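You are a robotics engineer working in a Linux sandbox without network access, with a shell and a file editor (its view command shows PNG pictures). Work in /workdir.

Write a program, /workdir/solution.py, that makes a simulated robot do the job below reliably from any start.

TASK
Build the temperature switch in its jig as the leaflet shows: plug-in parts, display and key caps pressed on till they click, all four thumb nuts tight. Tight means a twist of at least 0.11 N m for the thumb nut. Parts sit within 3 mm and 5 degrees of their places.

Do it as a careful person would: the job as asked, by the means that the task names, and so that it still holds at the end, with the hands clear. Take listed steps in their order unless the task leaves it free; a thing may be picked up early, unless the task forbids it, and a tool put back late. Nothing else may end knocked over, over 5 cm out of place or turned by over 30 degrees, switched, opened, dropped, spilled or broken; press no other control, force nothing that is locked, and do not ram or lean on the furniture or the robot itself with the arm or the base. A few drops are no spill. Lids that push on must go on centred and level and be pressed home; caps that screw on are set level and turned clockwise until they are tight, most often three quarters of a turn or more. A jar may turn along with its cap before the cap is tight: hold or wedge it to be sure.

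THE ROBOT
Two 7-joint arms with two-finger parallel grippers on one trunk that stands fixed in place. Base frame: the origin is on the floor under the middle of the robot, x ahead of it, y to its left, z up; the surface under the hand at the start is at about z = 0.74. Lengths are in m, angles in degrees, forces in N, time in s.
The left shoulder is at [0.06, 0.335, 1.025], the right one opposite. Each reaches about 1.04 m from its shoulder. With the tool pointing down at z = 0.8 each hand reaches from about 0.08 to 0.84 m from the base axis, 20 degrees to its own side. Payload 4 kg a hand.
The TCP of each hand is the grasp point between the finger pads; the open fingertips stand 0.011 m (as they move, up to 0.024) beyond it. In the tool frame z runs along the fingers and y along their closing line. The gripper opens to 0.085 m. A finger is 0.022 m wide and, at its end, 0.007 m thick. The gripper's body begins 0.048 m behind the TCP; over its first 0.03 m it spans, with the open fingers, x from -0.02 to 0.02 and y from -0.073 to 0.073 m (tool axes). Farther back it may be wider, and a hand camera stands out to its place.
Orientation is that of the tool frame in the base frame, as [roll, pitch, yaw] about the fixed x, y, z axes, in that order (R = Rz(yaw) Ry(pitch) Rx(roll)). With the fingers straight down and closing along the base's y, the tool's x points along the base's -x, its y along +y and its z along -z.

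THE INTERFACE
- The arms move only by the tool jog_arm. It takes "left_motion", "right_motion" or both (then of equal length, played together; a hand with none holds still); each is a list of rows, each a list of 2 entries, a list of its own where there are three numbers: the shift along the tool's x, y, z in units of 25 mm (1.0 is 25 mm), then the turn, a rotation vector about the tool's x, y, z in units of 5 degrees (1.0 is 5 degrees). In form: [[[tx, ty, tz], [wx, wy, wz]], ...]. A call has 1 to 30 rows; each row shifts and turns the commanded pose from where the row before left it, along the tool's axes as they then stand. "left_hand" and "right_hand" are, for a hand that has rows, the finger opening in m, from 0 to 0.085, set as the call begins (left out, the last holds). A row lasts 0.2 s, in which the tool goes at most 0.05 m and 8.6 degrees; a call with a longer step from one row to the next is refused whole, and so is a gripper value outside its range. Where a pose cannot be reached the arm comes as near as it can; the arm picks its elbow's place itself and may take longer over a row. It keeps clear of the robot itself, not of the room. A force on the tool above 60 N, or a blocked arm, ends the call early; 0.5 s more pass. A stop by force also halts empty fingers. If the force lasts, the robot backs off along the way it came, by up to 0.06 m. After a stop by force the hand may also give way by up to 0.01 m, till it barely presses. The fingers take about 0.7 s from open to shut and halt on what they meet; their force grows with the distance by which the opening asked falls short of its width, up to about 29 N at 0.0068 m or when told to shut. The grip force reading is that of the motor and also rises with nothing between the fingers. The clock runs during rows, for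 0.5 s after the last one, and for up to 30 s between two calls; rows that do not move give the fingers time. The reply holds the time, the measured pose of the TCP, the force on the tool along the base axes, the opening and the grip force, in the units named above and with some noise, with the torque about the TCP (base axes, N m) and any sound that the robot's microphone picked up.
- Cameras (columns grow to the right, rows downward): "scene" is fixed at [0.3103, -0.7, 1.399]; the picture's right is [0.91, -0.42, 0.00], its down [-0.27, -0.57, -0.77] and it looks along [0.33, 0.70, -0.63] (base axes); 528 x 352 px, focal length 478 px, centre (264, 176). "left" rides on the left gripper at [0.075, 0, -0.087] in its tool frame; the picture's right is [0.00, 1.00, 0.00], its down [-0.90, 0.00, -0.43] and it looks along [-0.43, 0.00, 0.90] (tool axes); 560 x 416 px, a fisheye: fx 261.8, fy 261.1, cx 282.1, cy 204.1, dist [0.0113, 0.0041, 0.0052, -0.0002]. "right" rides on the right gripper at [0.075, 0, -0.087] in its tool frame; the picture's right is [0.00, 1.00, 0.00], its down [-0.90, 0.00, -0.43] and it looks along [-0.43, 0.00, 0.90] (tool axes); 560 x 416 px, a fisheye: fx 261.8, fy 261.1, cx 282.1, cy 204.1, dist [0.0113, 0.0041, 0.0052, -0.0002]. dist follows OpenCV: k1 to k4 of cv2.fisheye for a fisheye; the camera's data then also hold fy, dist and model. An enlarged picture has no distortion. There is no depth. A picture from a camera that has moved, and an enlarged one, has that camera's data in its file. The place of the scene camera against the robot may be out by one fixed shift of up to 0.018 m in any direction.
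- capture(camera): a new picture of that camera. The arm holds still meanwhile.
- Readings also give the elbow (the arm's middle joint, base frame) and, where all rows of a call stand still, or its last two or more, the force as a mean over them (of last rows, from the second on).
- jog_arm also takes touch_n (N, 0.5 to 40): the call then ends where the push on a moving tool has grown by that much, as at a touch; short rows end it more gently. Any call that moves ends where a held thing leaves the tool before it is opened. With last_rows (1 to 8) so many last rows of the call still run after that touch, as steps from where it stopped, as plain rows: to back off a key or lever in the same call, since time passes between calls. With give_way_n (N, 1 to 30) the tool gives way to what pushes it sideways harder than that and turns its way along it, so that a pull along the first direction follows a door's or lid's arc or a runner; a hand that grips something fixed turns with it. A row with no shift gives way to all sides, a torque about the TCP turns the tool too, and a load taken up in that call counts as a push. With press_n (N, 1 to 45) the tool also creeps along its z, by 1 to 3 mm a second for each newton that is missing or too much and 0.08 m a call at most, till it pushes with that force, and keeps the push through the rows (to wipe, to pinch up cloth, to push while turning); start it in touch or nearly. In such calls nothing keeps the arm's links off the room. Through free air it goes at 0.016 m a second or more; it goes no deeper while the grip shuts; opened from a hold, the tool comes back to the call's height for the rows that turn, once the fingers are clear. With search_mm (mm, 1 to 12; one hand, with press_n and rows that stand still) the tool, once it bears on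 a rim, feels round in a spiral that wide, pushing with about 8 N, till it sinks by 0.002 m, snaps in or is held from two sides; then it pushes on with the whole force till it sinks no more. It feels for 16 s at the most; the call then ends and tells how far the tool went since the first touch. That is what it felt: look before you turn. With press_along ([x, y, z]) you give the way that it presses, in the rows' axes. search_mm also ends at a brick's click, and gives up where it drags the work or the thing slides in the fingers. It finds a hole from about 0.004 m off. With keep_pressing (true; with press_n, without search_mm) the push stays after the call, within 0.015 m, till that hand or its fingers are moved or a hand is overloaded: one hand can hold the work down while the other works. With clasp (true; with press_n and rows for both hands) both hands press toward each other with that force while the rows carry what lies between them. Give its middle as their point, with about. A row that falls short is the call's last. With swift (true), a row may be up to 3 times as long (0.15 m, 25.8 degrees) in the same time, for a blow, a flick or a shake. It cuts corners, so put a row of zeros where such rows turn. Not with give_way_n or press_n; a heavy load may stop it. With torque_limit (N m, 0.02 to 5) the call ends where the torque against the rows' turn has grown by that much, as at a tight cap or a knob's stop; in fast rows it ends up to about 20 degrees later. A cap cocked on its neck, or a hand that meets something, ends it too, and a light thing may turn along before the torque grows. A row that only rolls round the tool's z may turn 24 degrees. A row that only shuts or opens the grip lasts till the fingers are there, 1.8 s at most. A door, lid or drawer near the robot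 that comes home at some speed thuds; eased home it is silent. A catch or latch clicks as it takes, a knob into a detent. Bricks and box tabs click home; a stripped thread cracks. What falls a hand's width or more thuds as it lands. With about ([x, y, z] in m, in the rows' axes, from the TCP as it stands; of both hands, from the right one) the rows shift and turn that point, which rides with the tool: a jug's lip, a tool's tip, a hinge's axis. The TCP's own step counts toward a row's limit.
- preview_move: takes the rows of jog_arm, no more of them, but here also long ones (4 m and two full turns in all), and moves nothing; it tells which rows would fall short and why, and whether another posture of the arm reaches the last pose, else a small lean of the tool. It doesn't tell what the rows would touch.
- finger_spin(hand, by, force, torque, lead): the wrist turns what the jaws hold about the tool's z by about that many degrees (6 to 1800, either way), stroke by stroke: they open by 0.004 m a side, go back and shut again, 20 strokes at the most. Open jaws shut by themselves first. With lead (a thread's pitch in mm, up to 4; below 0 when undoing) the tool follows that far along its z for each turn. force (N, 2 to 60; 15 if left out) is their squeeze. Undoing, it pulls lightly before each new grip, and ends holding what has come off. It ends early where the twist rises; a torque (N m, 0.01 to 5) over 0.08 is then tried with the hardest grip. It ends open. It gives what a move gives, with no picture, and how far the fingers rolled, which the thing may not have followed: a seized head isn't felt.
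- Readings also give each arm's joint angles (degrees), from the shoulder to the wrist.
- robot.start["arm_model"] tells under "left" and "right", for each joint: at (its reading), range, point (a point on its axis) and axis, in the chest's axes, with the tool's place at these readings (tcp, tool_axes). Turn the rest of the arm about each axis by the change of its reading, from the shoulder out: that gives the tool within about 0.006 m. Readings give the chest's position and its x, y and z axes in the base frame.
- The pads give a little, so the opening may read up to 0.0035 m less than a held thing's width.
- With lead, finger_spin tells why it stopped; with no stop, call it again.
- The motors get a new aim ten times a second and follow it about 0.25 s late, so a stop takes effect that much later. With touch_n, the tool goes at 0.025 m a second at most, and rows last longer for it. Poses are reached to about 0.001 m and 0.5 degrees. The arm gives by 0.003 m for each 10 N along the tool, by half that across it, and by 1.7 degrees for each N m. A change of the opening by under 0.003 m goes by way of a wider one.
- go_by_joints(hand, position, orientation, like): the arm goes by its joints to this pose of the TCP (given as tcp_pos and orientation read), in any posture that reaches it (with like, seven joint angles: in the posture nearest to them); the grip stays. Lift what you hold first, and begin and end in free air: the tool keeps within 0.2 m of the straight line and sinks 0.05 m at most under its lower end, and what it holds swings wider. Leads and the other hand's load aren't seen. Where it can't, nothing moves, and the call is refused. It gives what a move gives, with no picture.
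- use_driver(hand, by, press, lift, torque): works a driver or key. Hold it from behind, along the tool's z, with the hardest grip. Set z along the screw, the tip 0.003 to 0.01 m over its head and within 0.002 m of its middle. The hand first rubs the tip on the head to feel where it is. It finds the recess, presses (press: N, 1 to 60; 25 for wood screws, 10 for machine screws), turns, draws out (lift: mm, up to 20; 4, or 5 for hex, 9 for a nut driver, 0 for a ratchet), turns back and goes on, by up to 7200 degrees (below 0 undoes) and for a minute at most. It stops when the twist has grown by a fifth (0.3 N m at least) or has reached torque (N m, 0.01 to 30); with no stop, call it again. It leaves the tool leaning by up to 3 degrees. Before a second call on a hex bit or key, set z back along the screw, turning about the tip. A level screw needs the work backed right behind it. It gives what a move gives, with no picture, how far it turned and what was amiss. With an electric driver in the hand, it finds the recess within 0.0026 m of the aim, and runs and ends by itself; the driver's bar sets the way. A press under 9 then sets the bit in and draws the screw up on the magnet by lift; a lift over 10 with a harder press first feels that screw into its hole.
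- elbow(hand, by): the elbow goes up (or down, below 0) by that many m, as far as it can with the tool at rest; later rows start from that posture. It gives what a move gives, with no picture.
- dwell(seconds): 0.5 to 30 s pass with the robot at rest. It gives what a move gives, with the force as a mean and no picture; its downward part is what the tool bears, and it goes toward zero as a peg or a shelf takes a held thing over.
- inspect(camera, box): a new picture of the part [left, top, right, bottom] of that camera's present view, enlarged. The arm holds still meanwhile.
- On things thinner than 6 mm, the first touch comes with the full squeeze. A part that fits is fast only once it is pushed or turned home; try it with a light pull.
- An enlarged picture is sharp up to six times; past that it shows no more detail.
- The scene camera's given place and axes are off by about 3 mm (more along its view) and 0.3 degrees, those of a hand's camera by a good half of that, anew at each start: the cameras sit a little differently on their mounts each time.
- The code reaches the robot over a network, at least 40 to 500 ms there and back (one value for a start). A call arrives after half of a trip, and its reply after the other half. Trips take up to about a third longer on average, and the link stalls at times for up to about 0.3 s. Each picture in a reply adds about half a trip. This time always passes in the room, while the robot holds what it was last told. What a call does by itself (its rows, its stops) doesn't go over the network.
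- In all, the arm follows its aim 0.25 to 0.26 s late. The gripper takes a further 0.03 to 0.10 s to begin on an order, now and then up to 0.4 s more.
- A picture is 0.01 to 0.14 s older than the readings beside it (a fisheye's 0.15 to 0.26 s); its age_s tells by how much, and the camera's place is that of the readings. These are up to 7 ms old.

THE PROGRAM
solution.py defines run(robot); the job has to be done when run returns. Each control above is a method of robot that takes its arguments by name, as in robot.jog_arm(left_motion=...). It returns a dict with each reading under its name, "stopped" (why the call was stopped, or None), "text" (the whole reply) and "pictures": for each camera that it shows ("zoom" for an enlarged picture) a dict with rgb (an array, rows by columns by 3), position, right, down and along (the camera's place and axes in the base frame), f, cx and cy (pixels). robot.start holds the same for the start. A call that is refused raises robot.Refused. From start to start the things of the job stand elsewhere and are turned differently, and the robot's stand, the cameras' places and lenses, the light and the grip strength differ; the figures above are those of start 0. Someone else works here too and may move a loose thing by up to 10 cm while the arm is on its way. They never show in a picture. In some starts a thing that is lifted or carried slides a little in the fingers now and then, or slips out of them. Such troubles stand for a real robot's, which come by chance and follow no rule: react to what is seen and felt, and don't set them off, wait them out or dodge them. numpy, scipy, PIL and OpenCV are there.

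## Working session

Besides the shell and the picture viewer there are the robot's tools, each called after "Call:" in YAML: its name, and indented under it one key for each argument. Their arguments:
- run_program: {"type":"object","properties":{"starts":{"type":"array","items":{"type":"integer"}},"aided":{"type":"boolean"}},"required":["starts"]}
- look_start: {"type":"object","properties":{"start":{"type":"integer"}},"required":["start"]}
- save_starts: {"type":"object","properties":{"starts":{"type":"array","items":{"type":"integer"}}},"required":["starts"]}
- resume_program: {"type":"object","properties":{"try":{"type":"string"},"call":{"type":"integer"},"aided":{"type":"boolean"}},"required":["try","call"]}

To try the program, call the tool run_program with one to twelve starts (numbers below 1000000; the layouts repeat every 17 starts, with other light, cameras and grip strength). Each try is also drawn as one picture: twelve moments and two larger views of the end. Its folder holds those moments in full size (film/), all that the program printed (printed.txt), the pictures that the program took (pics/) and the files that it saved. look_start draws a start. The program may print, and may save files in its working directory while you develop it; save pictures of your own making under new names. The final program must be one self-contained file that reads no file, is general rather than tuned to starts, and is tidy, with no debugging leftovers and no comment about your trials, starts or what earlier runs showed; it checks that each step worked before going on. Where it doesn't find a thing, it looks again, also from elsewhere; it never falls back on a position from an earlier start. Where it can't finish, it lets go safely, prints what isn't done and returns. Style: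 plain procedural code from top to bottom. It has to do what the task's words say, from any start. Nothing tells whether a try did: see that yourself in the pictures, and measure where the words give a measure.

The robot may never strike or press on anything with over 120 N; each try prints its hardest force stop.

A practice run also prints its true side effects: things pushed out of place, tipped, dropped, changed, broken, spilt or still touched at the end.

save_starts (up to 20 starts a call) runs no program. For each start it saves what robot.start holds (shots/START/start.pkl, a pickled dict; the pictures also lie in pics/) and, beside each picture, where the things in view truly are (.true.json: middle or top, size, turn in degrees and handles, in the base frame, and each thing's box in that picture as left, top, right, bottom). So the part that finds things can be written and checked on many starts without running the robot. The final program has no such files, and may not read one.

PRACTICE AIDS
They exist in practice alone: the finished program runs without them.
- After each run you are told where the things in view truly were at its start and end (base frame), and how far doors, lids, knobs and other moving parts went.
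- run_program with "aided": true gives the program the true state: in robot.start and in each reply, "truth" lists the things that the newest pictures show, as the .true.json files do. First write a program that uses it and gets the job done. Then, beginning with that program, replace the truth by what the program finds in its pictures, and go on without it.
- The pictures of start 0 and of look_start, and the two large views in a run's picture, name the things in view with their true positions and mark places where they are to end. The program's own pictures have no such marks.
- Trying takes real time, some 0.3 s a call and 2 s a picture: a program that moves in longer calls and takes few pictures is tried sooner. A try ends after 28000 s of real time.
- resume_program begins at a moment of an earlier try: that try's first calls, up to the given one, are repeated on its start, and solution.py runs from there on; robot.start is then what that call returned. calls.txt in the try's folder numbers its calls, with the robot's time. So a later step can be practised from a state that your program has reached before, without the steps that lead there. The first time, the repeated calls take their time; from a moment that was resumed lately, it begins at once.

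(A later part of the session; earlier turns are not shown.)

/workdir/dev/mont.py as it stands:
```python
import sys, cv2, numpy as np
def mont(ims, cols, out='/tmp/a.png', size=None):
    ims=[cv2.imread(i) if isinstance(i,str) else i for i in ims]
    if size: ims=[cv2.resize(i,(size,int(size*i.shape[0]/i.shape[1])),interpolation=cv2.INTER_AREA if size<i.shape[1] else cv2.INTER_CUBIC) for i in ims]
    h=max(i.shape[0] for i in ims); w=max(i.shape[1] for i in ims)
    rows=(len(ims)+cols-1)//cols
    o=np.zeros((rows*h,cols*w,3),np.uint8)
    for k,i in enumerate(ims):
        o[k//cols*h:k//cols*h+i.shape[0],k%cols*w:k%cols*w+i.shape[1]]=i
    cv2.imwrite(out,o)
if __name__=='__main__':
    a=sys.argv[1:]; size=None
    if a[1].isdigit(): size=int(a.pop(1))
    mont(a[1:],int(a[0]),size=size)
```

```bash
cd /workdir; cat dev/lib.py; cat dev/drops.py; cat dev/show.sh; ls runs | tail -12; python3 dev/drops.py 024 | cut -c1-230 | head -150
```

```text
import sys,glob,pickle,json,os,time
sys.path.insert(0,'/workdir/dev')
exec(''.join(open(f).read() for f in sorted(glob.glob('/workdir/src/*.py'))))
from mont import mont
np.set_printoptions(precision=2,suppress=True,linewidth=200)
def reset():
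    S.camera_on_tool={h:shift(75,0,-87)@turn(Y*-25.5)@turn(Z*90) for h in SIDE}; S.mount={h:np.eye(4) for h in SIDE}; S.cast={h:np.zeros(2) for h in SIDE}
reset()
def old_view(h,p):
    T=stated_camera(p)@inverse(S.camera_on_tool[h]); S.reply={h+'_tcp_pos':T[:3,3]/1000,h+'_orientation':Rotation.from_matrix(T[:3,:3]).as_euler('xyz',degrees=True)}
    return view_of(h,p)
def load(run):
    D=pickle.load(open(glob.glob(f'/workdir/runs/{run}*/data.pkl')[0],'rb'))
    for d in D:
        d['hand']=d.get('hand',d.get('h')); d['v']=old_view(d['hand'],d['pic']); d['v'].rgb=d['pic']['rgb']
    return D
def rgb_of(v): return v.rgb if hasattr(v,'rgb') else np.clip(np.exp(v.tones)-12,0,255).astype(np.uint8)
def draw(v,items,s=1.0,crop=None):
    im=cv2.resize(np.ascontiguousarray(rgb_of(v)[...,::-1]),None,fx=s,fy=s,interpolation=cv2.INTER_CUBIC)
    for part,pose in items:
        m=match_edges(part,pose,v,0.4); uv=pixels(v,carry(pose,m.points)); q=m.clear*np.exp(-(m.error/max(.3,1.2/m.scale))**2)
        for (u,w),g in zip(uv,q): cv2.circle(im,(int(round((u+.5)*s-.5)),int(round((w+.5)*s-.5))),1,(255,255,0) if g>.4 else (255,0,255),-1)
    if crop:
        part,pose=items[0]; c=(pixels(v,middle_of(part,pose))*s).astype(int); im=cv2.getRectSubPix(im,(crop,crop),(float(c[0]),float(c[1])))
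    return im
def face(v,pose,origin,ex,ey,half,px=0.05,grid=1):
    xs=np.arange(-half[0],half[0],px); ys=np.arange(half[1],-half[1],-px); A,B=np.meshgrid(xs,ys)
    uv=pixels(v,carry(pose,np.array(origin)+A[...,None]*ex+B[...,None]*ey)).astype(np.float32)
    im=cv2.remap(rgb_of(v),uv[...,0],uv[...,1],cv2.INTER_CUBIC)[...,::-1].copy()
    for k in np.arange(-80,81,grid):
        u=int(round((k+half[0])/px)); w=int(round((half[1]-k)/px)); L=14 if k%(5*grid)==0 else 6
        cv2.line(im,(u,0),(u,L),(0,255,255),1); cv2.line(im,(0,w),(L,w),(0,255,255),1)
        if k%(5*grid)==0: cv2.putText(im,str(k),(u-6,28),0,0.4,(0,255,255)); cv2.putText(im,str(k),(16,w+4),0,0.4,(0,255,255))
    return im
def pp(T): 
    return f"{T[:3,3].round(2)} tilt {angle_between(Z,T[:3,2]):.1f} yaw {np.degrees(np.arctan2(T[1,0],T[0,0])):.1f}"
def pm(): return {h:np.hstack([m[:3,3],rotation_of(m)]).round(2).tolist() for h,m in S.mount.items()}
def pic(run,n,hand='left'):
    f=glob.glob(f'/workdir/runs/{run}*/pics/{n:03d}_zoom.json')[0]; j=json.load(open(f)); j['rgb']=cv2.imread(f[:-4]+'png')[...,::-1].copy()
    v=old_view(hand,j); v.rgb=j['rgb']; return v
import gzip
class Run:
    """Pictures and states of a run made with the hook."""
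    def __init__(self,name):
        self.dir=min(glob.glob(f'/workdir/runs/{name}*'),key=len)
        self.calls=pickle.load(open(self.dir+'/calls.pkl','rb')) if os.path.exists(self.dir+'/calls.pkl') else []
        files=sorted(glob.glob(self.dir+'/pics/*_zoom.png'),key=lambda f:int(os.path.basename(f).split('_')[0])); ins=[c for c in self.calls if c[1]=='inspect']
        self.pics={c[0]:(f,c) for f,c in zip(files[len(files)-len(ins):],ins)}
    def view(self,n):
        self.reply(n); f,c=self.pics[n]; j=dict(c[3]['pic']); j['rgb']=cv2.imread(f)[...,::-1].copy(); v=view_of(c[2]['camera'],j); v.rgb=j['rgb']; v.truth=c[3].get('truth',[]); return v
    def views(self,a,b): return [self.view(n) for n in self.pics if a<=n<=b]
    def reply(self,n): S.reply=[c[3] for c in self.calls if c[0]<=n and c[1]!='inspect'][-1]
    def state(self,i):
        n,state=pickle.load(gzip.open(f'{self.dir}/state{i}.pkl.gz')); vars(S).update(state)
        S.built=[(MODELS[a],T) for a,T in S.built]; S.wall_distance=S.wall_distance.astype(np.float32)
        for v in S.assembly_views: v.tones=v.tones.astype(np.float32)
exec(open('/workdir/dev/lib.py').read())
import subprocess,re
fs=[]
for d in sorted(glob.glob(f'/workdir/runs/{sys.argv[1]}_*')):
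    L=open(d+'/log.txt').read().split('\nSTEP '); R=Run(os.path.basename(d))
    print(os.path.basename(d),' '.join(f"{s.split()[0]}:{s.count('choose_grasp')}g{s.count('  chart')}c{'D' if 'DROP' in s else ''}" for s in L[1:] if 'DROP' in s or s is L[-1]))
    s=L[-1]
    if 'DROP' in s and 'END' in s and re.search(r'END.*False',s):
        n=int(re.findall(r'#(\d+)',s[:s.index('DROP')])[-1]); ns=[k for k in sorted(R.pics) if k>n][:2]
        fs+=[R.pics[k][0] for k in ns]
        for l in s[s.index('DROP'):].splitlines():
            if re.match(r'  (identify|choose_grasp|pick_up|insert|examine.*TRUE|choose_spot)',l): print('     ',re.sub(r' \[\d+\.\ds\]','',l)[:165])
subprocess.run(['python3','/workdir/dev/mont.py','6','250']+fs)
#!/bin/bash
# show.sh RUN [from-step [to-step]] : full log of steps; without steps only the summary lines
f=$(ls -d /workdir/runs/$1/ /workdir/runs/$1*/ 2>/dev/null | awk "{print length, \$0}" | sort -n | cut -d" " -f2 | head -1)log.txt
if [ -z "$2" ]; then grep -E '^(STEP|END.*False|Trace)|^  (set_up|examine.*NONE|choose_grasp.*(FETCH|NONE)|pick_up.*False|measure_in_hand.*False|insert.*\] False|tighten|check_assembly.* False|chart)|Error' $f | cut -c1-${W:-130} | awk '/^STEP/{printf "%s[%s %s c%s t%d]", (p?" ":""), $2, $3, $(NF-2), $NF; p=1; next} {if(p)print ""; p=0; print} END{print ""}'
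else awk -v a=$2 -v b=${3:-$2} '/^STEP/{on=($2>=a&&$2<=b)} on' $f | grep -v ' look$' | sed -E "s/\{'stopped in[^}]*touch[^}]*\}//; s/'stopped in row [^}]*(\}|'heard)/\1/; s/ j\[[^]]*\]//" | cut -c1-${W:-200}; fi
023_start48
023_start49
023_start50
023_start54
024_start1
024_start10
024_start13
024_start35
024_start4
024_start46
024_start49
024_start8
024_start1 0:14g0c
024_start10 0:1g5cD
        identify ['power board'] 2v at [574.1  -77.88 802.95] -> power board 0.38 [592.29 -80.37 770.03] tilt 0.5 yaw -90.3
        identify ['power board'] 4v at [574.1  -77.88 802.95] -> power board 0.37 [584.26 -84.3  749.15] tilt 11.3 yaw -89.9
        identify ['power board'] 2v at [605.19 -63.04 762.8 ] -> power board 0.37 [598.76 -77.12 775.48] tilt 2.1 yaw -90.0
        identify ['power board'] 4v at [605.19 -63.04 762.8 ] -> power board 0.24 [586.86 -81.46 753.62] tilt 1.5 yaw -92.0
        identify ['power board'] 2v at [605.19 -67.04 762.8 ] -> power board 0.44 [598.96 -79.3  775.32] tilt 5.3 yaw -90.1
        identify ['power board'] 4v at [605.19 -67.04 762.8 ] -> power board 0.25 [587.14 -81.54 752.96] tilt 4.0 yaw -91.8
        identify ['power board'] 2v at [678.04  75.4  759.8 ] -> power board 0.00 [678.04  75.4  750.8 ] tilt 0.0 yaw 0.0
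        identify ['power board'] 2v at [759.61  85.21 759.8 ] -> power board 0.00 [759.61  85.21 750.8 ] tilt 0.0 yaw 0.0
        identify ['power board'] 2v at [793.62 413.74 759.8 ] -> power board 0.00 [793.62 413.74 739.8 ] tilt 0.0 yaw 0.0
        identify ['power board'] 2v at [605.19 -66.04 762.8 ] -> power board 0.45 [599.06 -79.38 775.94] tilt 4.5 yaw -90.1
        identify ['power board'] 4v at [605.19 -66.04 762.8 ] -> power board 0.27 [586.13 -71.43 753.81] tilt 4.4 yaw -89.0
        identify ['power board'] 2v at [664.07  80.12 759.8 ] -> power board 0.00 [664.07  80.12 750.8 ] tilt 0.0 yaw 0.0
        identify ['power board'] 2v at [763.62  82.02 759.8 ] -> power board 0.00 [763.62  82.02 750.8 ] tilt 0.0 yaw 0.0
        identify ['power board'] 2v at [605.19 -64.04 762.8 ] -> power board 0.42 [598.9  -79.52 775.82] tilt 5.0 yaw 89.8
        identify ['power board'] 4v at [605.19 -64.04 762.8 ] -> power board 0.29 [586.17 -74.52 753.64] tilt 1.2 yaw 90.4
        identify ['power board'] 2v at [673.74  76.1  759.8 ] -> power board 0.00 [673.74  76.1  750.8 ] tilt 0.0 yaw 0.0
        identify ['power board'] 2v at [574.49 526.95 759.8 ] -> power board 0.00 [574.49 526.95 739.8 ] tilt 0.0 yaw 0.0
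        identify ['power board'] 2v at [759.64  77.67 759.8 ] -> power board 0.00 [759.64  77.67 750.8 ] tilt 0.0 yaw 0.0
        identify ['power board'] 2v at [812.   525.34 759.8 ] -> power board 0.00 [812.   525.34 739.8 ] tilt 0.0 yaw 0.0
        identify ['power board'] 2v at [444.86 444.48 759.8 ] -> power board 0.00 [444.86 444.48 739.8 ] tilt 0.0 yaw 0.0
        identify ['power board'] 2v at [804.53 436.49 759.8 ] -> power board 0.00 [804.53 436.49 739.8 ] tilt 0.0 yaw 0.0
        identify ['power board'] 2v at [605.19 -66.04 762.8 ] -> power board 0.39 [598.86 -78.03 775.68] tilt 3.5 yaw 90.0
        identify ['power board'] 4v at [605.19 -66.04 762.8 ] -> power board 0.35 [584.36 -85.82 749.63] tilt 8.9 yaw -90.2
024_start13 1:3g0cD 2:3g1cD 3:4g1cD 4:3g1cD 5:2g1cD 6:8g1cD 7:3g1cD 8:3g2cD 9:2g1cD
        identify ['display board'] 2v at [605.2   34.54 803.05] -> display board 0.00 [605.2   34.54 750.9 ] tilt 0.0 yaw 0.0
        identify ['display board'] 2v at [644.44  32.78 759.9 ] -> display board 0.83 [644.9   32.16 753.97] tilt 6.6 yaw -88.7
        examine display board -> display board [644.9   32.16 753.97] tilt 6.6 yaw -88.7 TRUE [('display board', [0.0, -0.2, 4.2], -89.0, 7)]
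        choose_grasp NONE
024_start35 0:1g5cD
        identify ['power board'] 2v at [580.37  66.34 802.85] -> power board 0.38 [583.51  67.75 745.66] tilt 14.6 yaw -89.9
        identify ['power board'] 4v at [580.37  66.34 802.85] -> power board 0.34 [584.37  69.63 748.5 ] tilt 13.3 yaw -89.4
        identify ['power board'] 2v at [584.13 113.82 762.7 ] -> power board 0.26 [596.14  84.62 774.09] tilt 5.4 yaw -87.6
        identify ['power board'] 2v at [585.13 113.82 762.7 ] -> power board 0.28 [596.64  83.81 776.09] tilt 4.9 yaw -87.7
        identify ['power board'] 2v at [673.18 228.91 759.7 ] -> power board 0.00 [673.18 228.91 750.7 ] tilt 0.0 yaw 0.0
        identify ['power board'] 2v at [760.94 358.31 759.7 ] -> power board 0.00 [760.94 358.31 750.7 ] tilt 0.0 yaw 0.0
        identify ['power board'] 2v at [584.13 114.82 762.7 ] -> power board 0.26 [596.    84.97 774.67] tilt 6.2 yaw -87.0
        identify ['power board'] 2v at [664.65 230.16 759.7 ] -> power board 0.00 [664.65 230.16 750.7 ] tilt 0.0 yaw 0.0
        identify ['power board'] 2v at [765.46 358.85 759.7 ] -> power board 0.00 [765.46 358.85 750.7 ] tilt 0.0 yaw 0.0
        identify ['power board'] 2v at [584.13 114.82 762.7 ] -> power board 0.29 [596.11  85.04 774.86] tilt 6.7 yaw -86.9
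        identify ['power board'] 2v at [676.71 224.58 759.7 ] -> power board 0.00 [676.71 224.58 750.7 ] tilt 0.0 yaw 0.0
        identify ['power board'] 2v at [763.71 354.85 759.7 ] -> power board 0.00 [763.71 354.85 750.7 ] tilt 0.0 yaw 0.0
        identify ['power board'] 2v at [584.13 113.82 762.7 ] -> power board 0.31 [591.49  76.55 767.07] tilt 0.8 yaw -89.8
        identify ['power board'] 4v at [584.13 113.82 762.7 ] -> power board 0.26 [585.29  84.97 751.89] tilt 2.1 yaw 91.5
024_start4 10:2g0cD 11:3g0cD 12:2g1cD 13:3g0cD 14:2g0cD 15:2g5cD
        identify ['jig', 'cover'] 2v at [582.22 -31.88 802.95] -> cover 0.41 [602.72 -28.2  751.73] tilt 16.5 yaw -89.9
        identify ['jig', 'cover'] 4v at [582.22 -31.88 802.95] -> cover 0.36 [591.13 -32.45 751.36] tilt 4.3 yaw -89.5
        identify ['jig', 'cover'] 2v at [417.68 -34.44 759.8 ] -> jig 0.30 [441.2  -47.73 742.66] tilt 1.3 yaw -89.8
        identify ['jig', 'cover'] 2v at [630.27 -54.6  796.8 ] -> jig 0.00 [630.27 -54.6  753.8 ] tilt 0.0 yaw 0.0
        identify ['jig', 'cover'] 2v at [419.88 -52.25 759.8 ] -> jig 0.32 [441.1  -34.35 749.78] tilt 1.7 yaw -90.2
        identify ['jig', 'cover'] 4v at [419.88 -52.25 759.8 ] -> jig 0.31 [440.46 -29.39 741.86] tilt 1.8 yaw -89.8
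        identify ['jig', 'cover'] 2v at [628.27 -54.6  796.8 ] -> jig 0.00 [628.27 -54.6  753.8 ] tilt 0.0 yaw 0.0
        identify ['jig', 'cover'] 2v at [416.96 -37.84 759.8 ] -> jig 0.25 [440.93 -27.7  745.01] tilt 2.9 yaw -89.6
        identify ['jig', 'cover'] 2v at [627.27 -72.6  796.8 ] -> jig 0.00 [627.27 -72.6  753.8 ] tilt 0.0 yaw 0.0
        identify ['jig', 'cover'] 2v at [418.63 -34.13 759.8 ] -> jig 0.31 [444.05 -26.37 735.82] tilt 5.8 yaw -87.4
        identify ['jig', 'cover'] 4v at [418.63 -34.13 759.8 ] -> jig 0.22 [440.62 -50.75 746.79] tilt 2.7 yaw 90.6
        identify ['jig', 'cover'] 2v at [627.27 -72.6  796.8 ] -> jig 0.23 [600.35 -42.72 759.22] tilt 1.4 yaw 88.7
        identify ['jig', 'cover'] 2v at [418.47 -33.07 759.8 ] -> jig 0.29 [441.23  -2.07 742.53] tilt 1.5 yaw -90.5
        identify ['jig', 'cover'] 2v at [794.1  475.46 759.8 ] -> jig 0.22 [818.59 506.59 746.22] tilt 1.1 yaw 60.6
        identify ['jig', 'cover'] 2v at [627.27 -78.6  796.8 ] -> cover 0.27 [598.44 -48.89 749.94] tilt 0.6 yaw -92.3
024_start46 14:2g0cD 15:1g5cD
        identify ['jig', 'cover'] 2v at [594.25  52.91 802.85] -> jig 0.28 [593.1   61.25 769.14] tilt 3.1 yaw -92.4
        identify ['jig', 'cover'] 2v at [591.32  72.36 796.7 ] -> jig 0.29 [592.67  62.93 762.63] tilt 3.1 yaw -91.4
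        identify ['jig', 'cover'] 2v at [591.32  72.36 796.7 ] -> jig 0.28 [592.52  62.22 761.82] tilt 3.4 yaw -91.4
        identify ['jig', 'cover'] 2v at [591.32  72.36 796.7 ] -> jig 0.39 [593.89  64.88 768.42] tilt 10.5 yaw -92.0
        identify ['jig', 'cover'] 4v at [591.32  72.36 796.7 ] -> jig 0.26 [594.93  64.93 760.08] tilt 0.3 yaw 92.0
        identify ['jig', 'cover'] 2v at [591.32  72.36 796.7 ] -> jig 0.29 [592.7   68.38 766.24] tilt 0.8 yaw -91.8
        identify ['jig', 'cover'] 2v at [591.32  72.36 796.7 ] -> jig 0.29 [592.71  61.6  763.97] tilt 3.3 yaw -91.5
024_start49 1:8g2cD 2:3g1cD 3:7g1cD 4:3g0cD 5:3g1cD 6:2g1cD 7:4g1cD 8:4g1cD 9:14g0cD
        identify ['display board'] 2v at [606.96  78.19 803.05] -> display board 0.70 [600.52  77.73 793.12] tilt 18.0 yaw -84.2
        examine display board -> display board [600.52  77.73 793.12] tilt 18.0 yaw -84.2 TRUE [('display board', [-1.3, -0.6, 4.1], -84.0, 18)]
        choose_grasp left cost 59.6 FETCH up [0. 0. 1.] gap 60 [595.67  74.99 810.27] lean [  8.8 -15.7] yaw 94.7
        pick_up True share 0.79 [ 0.04 -0.   17.81] tilt 180.0 yaw 0.0
        choose_spot [419.81  59.61 759.68] lean [-0.4 -0.1] yaw 91.8 rise 1.4
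        identify ['display board'] 2v at [421.52  59.51 743.55] -> display board 0.81 [421.23  59.21 739.85] tilt 0.3 yaw -88.3
        examine display board -> display board [421.24  59.22 739.9 ] tilt 0.0 yaw -88.3 TRUE [('display board', [-0.2, -0.2, 4.3], -88.0, 0)]
        choose_grasp left cost 58.7 FETCH up [0. 0. 1.] gap 60 [421.24  59.22 761.02] lean [ 0. -0.] yaw 91.7
        pick_up False share 0.83 
        identify ['display board'] 2v at [421.24  59.22 740.7 ] -> display board 0.76 [421.59  59.38 740.02] tilt 0.2 yaw -88.0
        examine display board -> display board [421.56  59.4  739.9 ] tilt 0.0 yaw -88.0 TRUE [('display board', [-0.6, -0.4, 4.3], -88.0, 0)]
        choose_grasp right cost 61.7 FETCH up [0. 0. 1.] gap 60 [421.56  59.4  761.02] lean [ 0. -0.] yaw -88.0
        pick_up False share 0.9 
        identify ['display board'] 2v at [421.56  59.4  740.7 ] -> display board 0.81 [423.21  60.03 739.72] tilt 0.1 yaw -88.1
        examine display board -> display board [423.27  60.05 739.9 ] tilt 0.0 yaw -88.1 TRUE [('display board', [-0.3, -0.1, 4.3], -88.0, 0)]
        choose_grasp left cost 118.7 FETCH up [0. 0. 1.] gap 60 [423.27  60.05 761.02] lean [-0.  0.] yaw 91.9
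        pick_up False share 0.82 
        identify ['display board'] 2v at [423.27  60.05 740.7 ] -> display board 0.79 [424.4   59.36 739.85] tilt 0.2 yaw -88.3
        examine display board -> display board [424.44  59.38 739.9 ] tilt 0.0 yaw -88.2 TRUE [('display board', [-0.4, 0.6, 4.3], -88.0, 0)]
        choose_grasp right cost 121.7 FETCH up [0. 0. 1.] gap 60 [424.44  59.38 761.02] lean [-0.  0.] yaw -88.2
        pick_up False share 0.9 
        identify ['display board'] 2v at [424.44  59.38 740.7 ] -> display board 0.81 [424.65  60.1  739.97] tilt 0.3 yaw -87.9
        examine display board -> display board [424.62  60.11 739.9 ] tilt 0.0 yaw -87.9 TRUE [('display board', [0.4, -0.1, 4.3], -88.0, 0)]
        choose_grasp left cost 154.4 FETCH up [0. 0. 1.] gap 60 [424.83  54.5  760.26] lean [16.   0.6] yaw 92.1
        pick_up True share 0.86 [ 1.05 -0.   22.04] tilt 164.0 yaw 0.0
        choose_spot [419.74  54.21 763.72] lean [15.9 -0.1] yaw 90.0 rise 0.0
        identify ['display board'] 2v at [419.89  60.65 740.4 ] -> display board 0.78 [419.62  60.1  739.98] tilt 0.4 yaw -90.0
        examine display board -> display board [419.6   60.12 739.9 ] tilt 0.0 yaw -90.0 TRUE [('display board', [0.4, -0.1, 4.3], -90.0, 0)]
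        choose_grasp left cost 154.4 FETCH up [0. 0. 1.] gap 60 [419.6   54.51 760.26] lean [16.  0.] yaw 90.0
        pick_up True share 0.86 [ 0.03 -0.   22.19] tilt 164.0 yaw 0.0
        choose_spot [420.05  52.53 763.79] lean [15.6 -0.1] yaw 90.0 rise 0.0
        identify ['display board'] 2v at [419.64  60.44 740.13] -> display board 0.74 [419.57  59.96 740.03] tilt 0.3 yaw -90.2
        examine display board -> display board [419.53  59.96 739.9 ] tilt 0.0 yaw -90.2 TRUE [('display board', [0.5, 0.0, 4.3], -90.0, 0)]
        choose_grasp left cost 154.4 FETCH up [0. 0. 1.] gap 60 [419.51  54.36 760.26] lean [16.  -0.1] yaw 89.8
        pick_up True share 0.84 [ 0.01  0.   22.28] tilt 164.0 yaw 0.0
        choose_spot [419.9   52.54 763.75] lean [15.8 -0.1] yaw 89.9 rise 0.0
        identify ['display board'] 2v at [419.66  60.53 740.25] -> display board 0.81 [419.4   60.11 740.03] tilt 0.4 yaw -90.0
        examine display board -> display board [419.36  60.12 739.9 ] tilt 0.0 yaw -90.0 TRUE [('display board', [0.6, -0.1, 4.3], -90.0, 0)]
        choose_grasp left cost 154.4 FETCH up [0. 0. 1.] gap 60 [419.35  54.51 760.26] lean [16. -0.] yaw 90.0
        pick_up True share 0.86 [ 0.66  0.   22.04] tilt 164.0 yaw 0.0
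        choose_spot [419.92  53.75 763.87] lean [15.6 -0.2] yaw 89.7 rise 0.0
        identify ['display board'] 2v at [419.85  61.25 740.16] -> display board 0.81 [419.9   60.44 739.94] tilt 0.2 yaw -89.9
        examine display board -> display board [419.89  60.46 739.9 ] tilt 0.0 yaw -89.9 TRUE [('display board', [0.1, 0.5, 4.3], -90.0, 0)]
        choose_grasp left cost 154.4 FETCH up [0. 0. 1.] gap 60 [419.9   54.86 760.26] lean [16.  0.] yaw 90.1
        pick_up True share 0.86 [-0.52 -0.   22.03] tilt 164.0 yaw 0.0
        choose_spot [419.94  52.65 763.76] lean [15.6 -0.2] yaw 89.6 rise 0.0
        identify ['display board'] 2v at [420.22  59.81 740.26] -> display board 0.81 [419.79  59.65 739.76] tilt 0.1 yaw -89.9
        examine display board -> display board [419.86  59.66 739.9 ] tilt 0.0 yaw -89.8 TRUE [('display board', [0.1, 0.3, 4.3], -90.0, 0)]
        choose_grasp left cost 154.4 FETCH up [0. 0. 1.] gap 60 [419.87  54.05 760.26] lean [16.   0.1] yaw 90.2
        pick_up True share 0.85 [ 0.86 -0.   21.92] tilt 164.0 yaw 0.0
        choose_spot [419.9   53.76 763.69] lean [15.7 -0. ] yaw 90.1 rise 0.0
        identify ['display board'] 2v at [420.68  59.54 740.24] -> display board 0.78 [420.15  59.13 739.74] tilt 0.2 yaw -90.0
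        examine display board -> display board [420.19  59.18 739.9 ] tilt 0.0 yaw -90.0 TRUE [('display board', [-0.2, -0.2, 4.3], -90.0, 0)]
        choose_grasp left cost 154.4 FETCH up [0. 0. 1.] gap 60 [420.19  53.57 760.26] lean [16.  0.] yaw 90.0
        pick_up True share 0.85 [-0.25 -0.   22.59] tilt 164.0 yaw 0.0
        choose_spot [419.9   52.32 763.87] lean [15.7 -0. ] yaw 89.9 rise 0.0
        identify ['display board'] 2v at [420.1   60.65 740.35] -> display board 0.81 [420.01  60.   740.07] tilt 0.4 yaw -90.1
        examine display board -> display board [419.92  59.98 739.9 ] tilt 0.0 yaw -90.0 TRUE [('display board', [0.1, 0.0, 4.3], -90.0, 0)]
        choose_grasp left cost 154.4 FETCH up [0. 0. 1.] gap 60 [419.92  54.37 760.26] lean [16. -0.] yaw 90.0
        pick_up True share 0.86 [-0.03 -0.   22.13] tilt 164.0 yaw 0.0
        choose_spot [419.94  53.15 763.84] lean [15.5 -0.3] yaw 89.8 rise 0.0
024_start8 9:14g0cD
        identify ['display board'] 2v at [581.93 -11.16 802.75] -> display board 0.71 [600.83 -17.31 785.11] tilt 23.2 yaw -63.3
        examine display board -> display board [600.83 -17.31 785.11] tilt 23.2 yaw -63.3 TRUE [('display board', [1.9, -0.6, 4.2], -64.0, 24)]
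        choose_grasp left cost 72.7 FETCH up [0. 0. 1.] gap 60 [605.28 -14.96 801.76] lean [-8.5 14.5] yaw 121.5
        pick_up True share 0.82 [-1.    0.   17.83] tilt 164.0 yaw 0.0
        choose_spot [579.77 284.36 772.89] lean [-16.5  -0.5] yaw 89.9 rise 5.0
        identify ['display board'] 2v at [579.58 278.17 758.01] -> display board 0.85 [579.54 278.07 750.53] tilt 0.2 yaw -89.9
        examine display board -> display board [579.55 278.05 750.6 ] tilt 0.0 yaw -89.9 TRUE [('display board', [-0.5, -0.0, 4.6], -90.0, 0)]
        choose_grasp left cost 59.1 FETCH up [0. 0. 1.] gap 60 [579.55 278.05 771.72] lean [-0. -0.] yaw 90.1
        pick_up False share 0.88 
        identify ['display board'] 2v at [579.55 278.05 751.4 ] -> display board 0.84 [581.67 278.12 750.54] tilt 0.2 yaw -89.9
        examine display board -> display board [581.69 278.12 750.6 ] tilt 0.0 yaw -89.8 TRUE [('display board', [-0.7, -0.1, 4.6], -90.0, 0)]
        choose_grasp left cost 60.1 FETCH up [0. 0. 1.] gap 60 [581.69 278.12 771.72] lean [ 0. -0.] yaw -89.8
        pick_up False share 0.93 
        identify ['display board'] 2v at [581.69 278.12 751.4 ] -> display board 0.84 [583.   277.78 750.63] tilt 0.3 yaw -89.7
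        examine display board -> display board [582.98 277.79 750.6 ] tilt 0.0 yaw -89.7 TRUE [('display board', [0.0, 0.2, 4.6], -90.0, 0)]
        choose_grasp left cost 119.1 FETCH up [0. 0. 1.] gap 60 [582.98 277.79 771.72] lean [0. 0.] yaw 90.3
        pick_up False share 0.86 
        identify ['display board'] 2v at [582.98 277.79 751.4 ] -> display board 0.85 [584.06 277.81 750.66] tilt 0.1 yaw -89.1
```

```bash
cd /workdir; W=210 dev/show.sh 024_start49 9 | sed -n 1,110p
```

```text
STEP 9 display board call 879 t 1875.7
    #880 t1880 r r19  [ 432.9 -399.3 1021.3] lean [-0.  0.] yaw -89.9 F[-0.1, 0.0, 0.2] w85.1  
    #881 t1884 l r14 {'left_hand': 85.0} [735.9 316.  866.4] lean [ 0.1 -0.2] yaw 90.0 F[-0.6, -0.6, -0.2] w85.3  
    #883 t1887 l r10 {'left_hand': 85.0} [635.1 224.7 864. ] lean [ 0.1 -0.2] yaw 90.0 F[0.3, 1.1, 0.4] w85.3  
  identify [0.8s] ['display board'] 2v at [664.29 229.68 759.9 ] -> display board 0.82 [663.94 229.91 759.59] tilt 0.1 yaw -89.9
  examine [0.9s] display board -> display board [663.96 229.91 759.6 ] tilt 0.0 yaw -89.9 TRUE [('display board', [0.0, 0.1, 4.6], -90.0, 0)]
  choose_grasp [0.0s] left cost 1.0 direct gap 59 [663.96 229.91 777.72] lean [0. 0.] yaw 90.1
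    #885 t1889 l r4 {'left_hand': 58.9} [664.6 230.1 842.3] lean [ 0.1 -0.1] yaw 90.0 F[0.5, 0.3, 0.4] w59.5  
    #886 t1892 l r10 {'touch_n': 5} [664.9 230.7 802.1] lean [ 0.1 -0.2] yaw 90.0 F[0.1, 0.2, 1.0] w59.5  
    #888 t1895 l r8 {'touch_n': 4} [664.  229.1 776.6] lean [ 0.1 -0.1] yaw 90.0 F[0.3, 0.2, 0.1] w59.5  
    #889 t1896 l r3 {'touch_n': 4} [664.  230.1 777.8] lean [-0.2 -0.2] yaw 90.4 F[-0.1, 0.6, -0.5] w59.5  
    #890 t1898 l r3 {'left_hand': 0.0} [664.1 230.1 777.9] lean [-0.2 -0.2] yaw 90.4 F[-0.6, 0.2, -0.2] w51.2  
    #891 t1899 l r4  [664.9 230.1 783.6] lean [-0.2 -0.2] yaw 90.4 F[-0.3, -0.6, -0.7] w51.2  
  pick_up [0.1s] True share 0.85 [ 0.15  0.   18.2 ] tilt 180.0 yaw 0.0
    #892 t1902 l r10  [606.6  77.8 843.7] lean [-0.1 -0.2] yaw 90.3 F[0.7, 0.4, -0.5] w51.2  
    #893 t1903 l r2 {'left_hand': 58.2} [606.9  78.4 842.8] lean [-0.2 -0.2] yaw 90.3 F[-0.9, -0.4, 0.7] w58.7  
    #894 t1905 l r2 {'left_hand': 0.0} [606.9  78.4 842.9] lean [-0.2 -0.2] yaw 90.3 F[0.5, -1.1, 0.6] w0.0  
  DROP display board [15.03  9.78] first 1
    #895 t1906 l r2 {'left_hand': 8.0} [606.9  78.4 842.9] lean [-0.2 -0.2] yaw 90.3 F[-0.2, 0.5, -0.7] w7.9  
    #896 t1907 l r3  [605.5  78.5 855.8] lean [-0.2 -0.2] yaw 90.3 F[-0.1, -0.6, 0.1] w7.9  
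    #897 t1910 l r9 {'left_hand': 85.0} [675.4 162.3 863.8] lean [-0.2  0.2] yaw 90.2 F[0.2, 0.9, -0.6] w85.3  
    #899 t1912 l r9 {'left_hand': 85.0} [576.9  73.2 863.3] lean [-0.1  0. ] yaw 89.9 F[-0.4, 0.2, 0.4] w85.3  
  identify [13.5s] ['display board'] 2v at [606.96  78.19 803.05] -> display board 0.70 [600.52  77.73 793.12] tilt 18.0 yaw -84.2
  examine [13.5s] display board -> display board [600.52  77.73 793.12] tilt 18.0 yaw -84.2 TRUE [('display board', [-1.3, -0.6, 4.1], -84.0, 18)]
  choose_grasp [0.0s] left cost 59.6 FETCH up [0. 0. 1.] gap 60 [595.67  74.99 810.27] lean [  8.8 -15.7] yaw 94.7
    #901 t1928 l r6 {'left_hand': 59.9} [585.5  68.9 841.2] lean [  9.  -15.5] yaw 94.5 F[-0.2, -0.5, 1.4] w60.4  
    #902 t1930 l r6 {'touch_n': 5} [588.9  71.6 834.2] lean [  8.9 -15.6] yaw 94.5 F[0.8, 0.4, -1.2] w60.4  
    #904 t1932 l r8 {'touch_n': 4} [595.   76.  809.3] lean [  8.9 -15.6] yaw 94.5 F[-0.6, -0.9, 0.8] w60.4  
    #905 t1933 l r3 {'touch_n': 4} [596.1  76.1 810.5] lean [  9.  -15.5] yaw 95.0 F[-0.3, -0.3, 0.4] w60.4  
    #906 t1935 l r3 {'touch_n': 4} [596.2  75.  810.2] lean [  9.  -15.4] yaw 95.0 F[-0.1, 0.2, 0.2] w60.4  
    #907 t1936 l r3 {'left_hand': 0.0} [595.2  74.7 810.2] lean [  9.1 -15.8] yaw 94.8 F[-0.5, 0.3, -0.5] w51.7  
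    #908 t1938 l r4  [596.4  75.5 816.2] lean [  9.  -15.9] yaw 94.8 F[0.1, -0.3, 0.0] w51.7  
  pick_up [0.1s] True share 0.79 [ 0.04 -0.   17.81] tilt 180.0 yaw 0.0
    #909 t1939 l r6  [586.9  71.1 849.3] lean [  9.  -15.8] yaw 94.8 F[-0.4, -0.7, -0.2] w51.7  
  measure_in_hand [0.3s] True [-0.53 -0.17 18.35] tilt 179.5 yaw 1.8 agree 0.78 TRUE [('display board', [-1.8, -0.3, 4.3], -86.0, 18)]
  choose_spot [0.4s] [419.81  59.61 759.68] lean [-0.4 -0.1] yaw 91.8 rise 1.4
    #911 t1942 l r8  [417.4  60.1 841.6] lean [-0.4 -0.2] yaw 92.0 F[-0.5, 0.0, -0.5] w51.7  
    #912 t1946 l r10 {'touch_n': 5} [420.8  59.4 773.2] lean [-0.4 -0.2] yaw 92.0 F[0.6, 0.0, -0.5] w51.7  
    #913 t1949 l r10 {'touch_n': 2} [421.3  59.1 761.1] lean [-0.4 -0.2] yaw 91.5 F[-0.2, 0.3, 0.8] w51.7  stopped in row 9 (left hand): TOUCH
    #914 t1950 l r2 {'left_hand': 59.7} [421.3  59.1 761.1] lean [-0.4 -0.2] yaw 91.5 F[0.1, -0.3, -0.1] w60.0  
    #915 t1952 l r9  [422.   59.9 842.1] lean [-0.4 -0.2] yaw 91.5 F[0.1, -0.4, 0.2] w60.0  
    #916 t1955 l r9 {'left_hand': 85.0} [490.8 144.8 863. ] lean [-0.3  0.1] yaw 90.2 F[-0.9, -0.1, 0.2] w85.3  
    #918 t1958 l r9 {'left_hand': 85.0} [388.8  55.9 863.3] lean [-0.3  0.1] yaw 90.2 F[-0.1, -0.1, 0.4] w85.3  
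  identify [0.8s] ['display board'] 2v at [421.52  59.51 743.55] -> display board 0.81 [421.23  59.21 739.85] tilt 0.3 yaw -88.3
  examine [0.9s] display board -> display board [421.24  59.22 739.9 ] tilt 0.0 yaw -88.3 TRUE [('display board', [-0.2, -0.2, 4.3], -88.0, 0)]
  choose_grasp [0.0s] left cost 58.7 FETCH up [0. 0. 1.] gap 60 [421.24  59.22 761.02] lean [ 0. -0.] yaw 91.7
    #920 t1960 l r4 {'left_hand': 59.9} [420.4  61.1 840. ] lean [-0.   0.1] yaw 91.6 F[0.0, -0.3, -0.9] w60.1  
    #921 t1964 l r11 {'touch_n': 5} [421.6  60.  786.1] lean [-0.   0.1] yaw 91.6 F[0.2, 0.9, -0.5] w60.1  
    #923 t1966 l r8 {'touch_n': 4} [421.3  58.8 761.2] lean [-0.   0.1] yaw 91.6 F[-0.2, -0.2, 0.0] w60.1  
    #924 t1968 l r3 {'left_hand': 0.0} [421.2  58.1 765.2] lean [-0.2 -0.2] yaw 91.6 F[-0.4, -0.3, 7.8] w28.8  
    #925 t1970 l r2 {'left_hand': 59.9} [421.2  58.2 765.3] lean [-0.2 -0.1] yaw 91.6 F[0.4, 1.0, -0.1] w60.4  
  pick_up [0.0s] False share 0.83 
    #926 t1972 l r9  [419.5  58.3 842.3] lean [-0.2 -0.1] yaw 91.6 F[-0.3, -0.4, 0.4] w60.4  
    #927 t1975 l r9 {'left_hand': 85.0} [492.  144.  862.2] lean [ 0.  -0.3] yaw 90.3 F[-0.6, -0.2, -0.7] w85.1  
    #929 t1978 l r9 {'left_hand': 85.0} [391.8  53.1 862.9] lean [-0.  0.] yaw 90.0 F[-0.3, -0.3, 0.5] w85.1  
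  identify [0.9s] ['display board'] 2v at [421.24  59.22 740.7 ] -> display board 0.76 [421.59  59.38 740.02] tilt 0.2 yaw -88.0
  examine [1.0s] display board -> display board [421.56  59.4  739.9 ] tilt 0.0 yaw -88.0 TRUE [('display board', [-0.6, -0.4, 4.3], -88.0, 0)]
  choose_grasp [0.0s] right cost 61.7 FETCH up [0. 0. 1.] gap 60 [421.56  59.4  761.02] lean [ 0. -0.] yaw -88.0
    #931 t1982 l r16  [ 428.1  401.2 1020.6] lean [-0.  0.] yaw 90.0 F[0.1, 0.0, 0.4] w85.1  
    #932 t1986 r r14 {'right_hand': 59.9} [424.2  61.5 841.8] lean [-0.1 -0.1] yaw -88.2 F[0.2, 0.2, 0.7] w60.2  
    #933 t1990 r r11 {'touch_n': 5} [422.3  59.1 785.6] lean [-0.1 -0.1] yaw -87.7 F[0.2, -0.2, -0.2] w60.2  
    #935 t1992 r r8 {'touch_n': 4} [421.7  58.4 761.1] lean [-0.1 -0. ] yaw -87.7 F[0.6, -0.3, -0.2] w60.2  
    #936 t1993 r r3 {'touch_n': 4} [421.7  59.5 760.4] lean [-0.1 -0.1] yaw -88.2 F[-0.3, -0.3, 0.1] w60.2  
    #937 t1995 r r3 {'right_hand': 0.0} [423.4  60.3 765.3] lean [0.3 0. ] yaw -88.2 F[-0.1, -1.3, 7.2] w28.2  
    #938 t1997 r r2 {'right_hand': 59.9} [423.3  60.2 765.3] lean [0.3 0. ] yaw -88.2 F[-0.1, -0.1, 0.9] w60.4  
  pick_up [0.1s] False share 0.9 
    #939 t2000 r r9  [420.1  59.9 842.5] lean [0.3 0. ] yaw -88.2 F[-0.1, 0.5, -0.4] w60.4  
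    #940 t2004 r r18  [ 432.3 -399.1 1020.2] lean [0.1 0.2] yaw -89.9 F[-0.9, -0.3, 0.5] w60.4  
    #941 t2007 l r13 {'left_hand': 85.0} [492.2 145.8 861.1] lean [-0.  0.] yaw 90.0 F[0.3, 0.2, 0.5] w85.1  
    #943 t2010 l r9 {'left_hand': 85.0} [391.8  55.6 862.1] lean [-0.  0.] yaw 90.0 F[-0.5, 0.0, -0.3] w85.1  
  identify [0.9s] ['display board'] 2v at [421.56  59.4  740.7 ] -> display board 0.81 [423.21  60.03 739.72] tilt 0.1 yaw -88.1
  examine [1.0s] display board -> display board [423.27  60.05 739.9 ] tilt 0.0 yaw -88.1 TRUE [('display board', [-0.3, -0.1, 4.3], -88.0, 0)]
  choose_grasp [0.0s] left cost 118.7 FETCH up [0. 0. 1.] gap 60 [423.27  60.05 761.02] lean [-0.  0.] yaw 91.9
    #945 t2012 l r4 {'left_hand': 59.9} [423.7  59.8 842.5] lean [0.2 0.2] yaw 91.9 F[-0.2, 0.3, 0.9] w60.5  
    #946 t2016 l r11 {'touch_n': 5} [423.5  60.1 787.1] lean [0.2 0.2] yaw 91.9 F[-0.3, -0.9, 0.0] w60.5  
    #948 t2018 l r8 {'touch_n': 4} [424.5  60.3 761.9] lean [-0.1 -0.1] yaw 91.8 F[-0.4, 0.4, 0.0] w60.5  
    #949 t2020 l r3 {'touch_n': 4} [423.3  59.4 760.6] lean [-0.1 -0.1] yaw 91.8 F[-0.4, 0.0, -0.8] w60.5  
    #950 t2021 l r3 {'left_hand': 0.0} [424.5  58.5 765.3] lean [-0.2 -0.2] yaw 91.8 F[-0.6, -0.7, 6.1] w28.5  
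    #951 t2023 l r2 {'left_hand': 59.9} [424.5  58.6 765.3] lean [-0.2 -0.2] yaw 91.8 F[-0.3, 0.6, -0.2] w60.3  
  pick_up [0.1s] False share 0.82 
    #952 t2026 l r9  [422.4  60.7 842.6] lean [-0.2 -0.2] yaw 91.8 F[0.7, -0.8, 0.9] w60.3  
    #953 t2028 l r9 {'left_hand': 85.0} [491.7 144.7 862.2] lean [-0. -0.] yaw 89.9 F[0.0, 0.2, -0.8] w85.4  
    #955 t2031 l r9 {'left_hand': 85.0} [394.2  58.3 863.1] lean [-0.1  0. ] yaw 89.9 F[0.2, -0.4, -0.1] w85.4  
  identify [0.8s] ['display board'] 2v at [423.27  60.05 740.7 ] -> display board 0.79 [424.4   59.36 739.85] tilt 0.2 yaw -88.3
  examine [0.9s] display board -> display board [424.44  59.38 739.9 ] tilt 0.0 yaw -88.2 TRUE [('display board', [-0.4, 0.6, 4.3], -88.0, 0)]
  choose_grasp [0.0s] right cost 121.7 FETCH up [0. 0. 1.] gap 60 [424.44  59.38 761.02] lean [-0.  0.] yaw -88.2
    #957 t2036 l r15  [ 426.9  399.7 1019.4] lean [-0.1  0. ] yaw 89.9 F[-0.1, 0.1, 0.7] w85.4  
    #958 t2039 r r14 {'right_hand': 59.9} [427.5  61.1 841.4] lean [-0.   0.1] yaw -88.2 F[1.2, 0.6, -0.3] w60.4  
    #959 t2043 r r11 {'touch_n': 5} [424.8  58.2 785.2] lean [-0.   0.2] yaw -88.2 F[-0.2, 0.2, 0.1] w60.4  
    #961 t2045 r r8 {'touch_n': 4} [423.8  57.7 761.4] lean [-0.   0.2] yaw -88.2 F[0.4, 0.0, -0.3] w60.4  
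    #962 t2046 r r3 {'touch_n': 4} [424.   59.2 760.7] lean [-0.   0.2] yaw -88.2 F[-0.1, 0.5, -0.4] w60.4  
    #963 t2048 r r3 {'right_hand': 0.0} [424.8  60.5 765.2] lean [ 0.2 -0.3] yaw -88.2 F[0.4, 0.8, 6.6] w28.6  
    #964 t2050 r r2 {'right_hand': 59.9} [424.6  60.3 765.3] lean [ 0.2 -0.3] yaw -88.2 F[-0.2, 0.3, -0.1] w60.4  
  pick_up [0.1s] False share 0.9 
    #965 t2052 r r9  [424.   58.9 842. ] lean [ 0.2 -0.3] yaw -88.1 F[-0.8, -0.5, 0.2] w60.4  
    #966 t2056 r r18  [ 428.6 -402.1 1018.7] lean [-0.2 -0.2] yaw -89.9 F[-0.4, 0.7, 0.0] w60.4  
    #967 t2060 l r13 {'left_hand': 85.0} [494.2 142.  862.8] lean [-0.1  0. ] yaw 89.9 F[0.1, -0.5, -0.2] w85.4  
    #969 t2062 l r9 {'left_hand': 85.0} [396.7  50.5 862.4] lean [-0.1  0. ] yaw 89.9 F[-1.1, 0.2, -0.5] w85.4  
  identify [0.8s] ['display board'] 2v at [424.44  59.38 740.7 ] -> display board 0.81 [424.65  60.1  739.97] tilt 0.3 yaw -87.9
  examine [0.9s] display board -> display board [424.62  60.11 739.9 ] tilt 0.0 yaw -87.9 TRUE [('display board', [0.4, -0.1, 4.3], -88.0, 0)]
  choose_grasp [0.0s] left cost 154.4 FETCH up [0. 0. 1.] gap 60 [424.83  54.5  760.26] lean [16.   0.6] yaw 92.1
    #971 t2065 l r6 {'left_hand': 59.9} [426.6  29.6 841.4] lean [16.   0.7] yaw 92.3 F[-0.1, -0.1, -0.4] w60.3  
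    #972 t2069 l r12 {'touch_n': 5} [425.7  48.5 783.6] lean [16.   0.8] yaw 92.3 F[0.0, -0.4, 0.4] w60.3  
    #974 t2072 l r8 {'touch_n': 4} [424.6  55.  761.3] lean [16.   0.8] yaw 92.4 F[-1.5, 0.6, 0.9] w60.3  
    #975 t2074 l r3 {'left_hand': 0.0} [424.5  54.4 763.2] lean [15.9  0.6] yaw 92.1 F[-1.3, 0.5, 6.7] w50.5  
    #976 t2075 l r4  [425.3  55.5 765.4] lean [16.1  0.6] yaw 92.1 F[0.1, 0.4, 0.0] w50.5  
  pick_up [0.1s] True share 0.86 [ 1.05 -0.   22.04] tilt 164.0 yaw 0.0
    #977 t2077 l r7  [426.6  33.1 843.2] lean [16.1  0.6] yaw 92.1 F[0.2, -0.3, 0.4] w50.5  
  measure_in_hand [0.3s] True [ 0.94 -0.2  24.49] tilt 164.1 yaw 0.0 agree 0.79 TRUE [('display board', [-0.6, 0.0, 3.8], -88.0, 0)]
  choose_spot [0.4s] [419.74  54.21 763.72] lean [15.9 -0.1] yaw 90.0 rise 0.0
```

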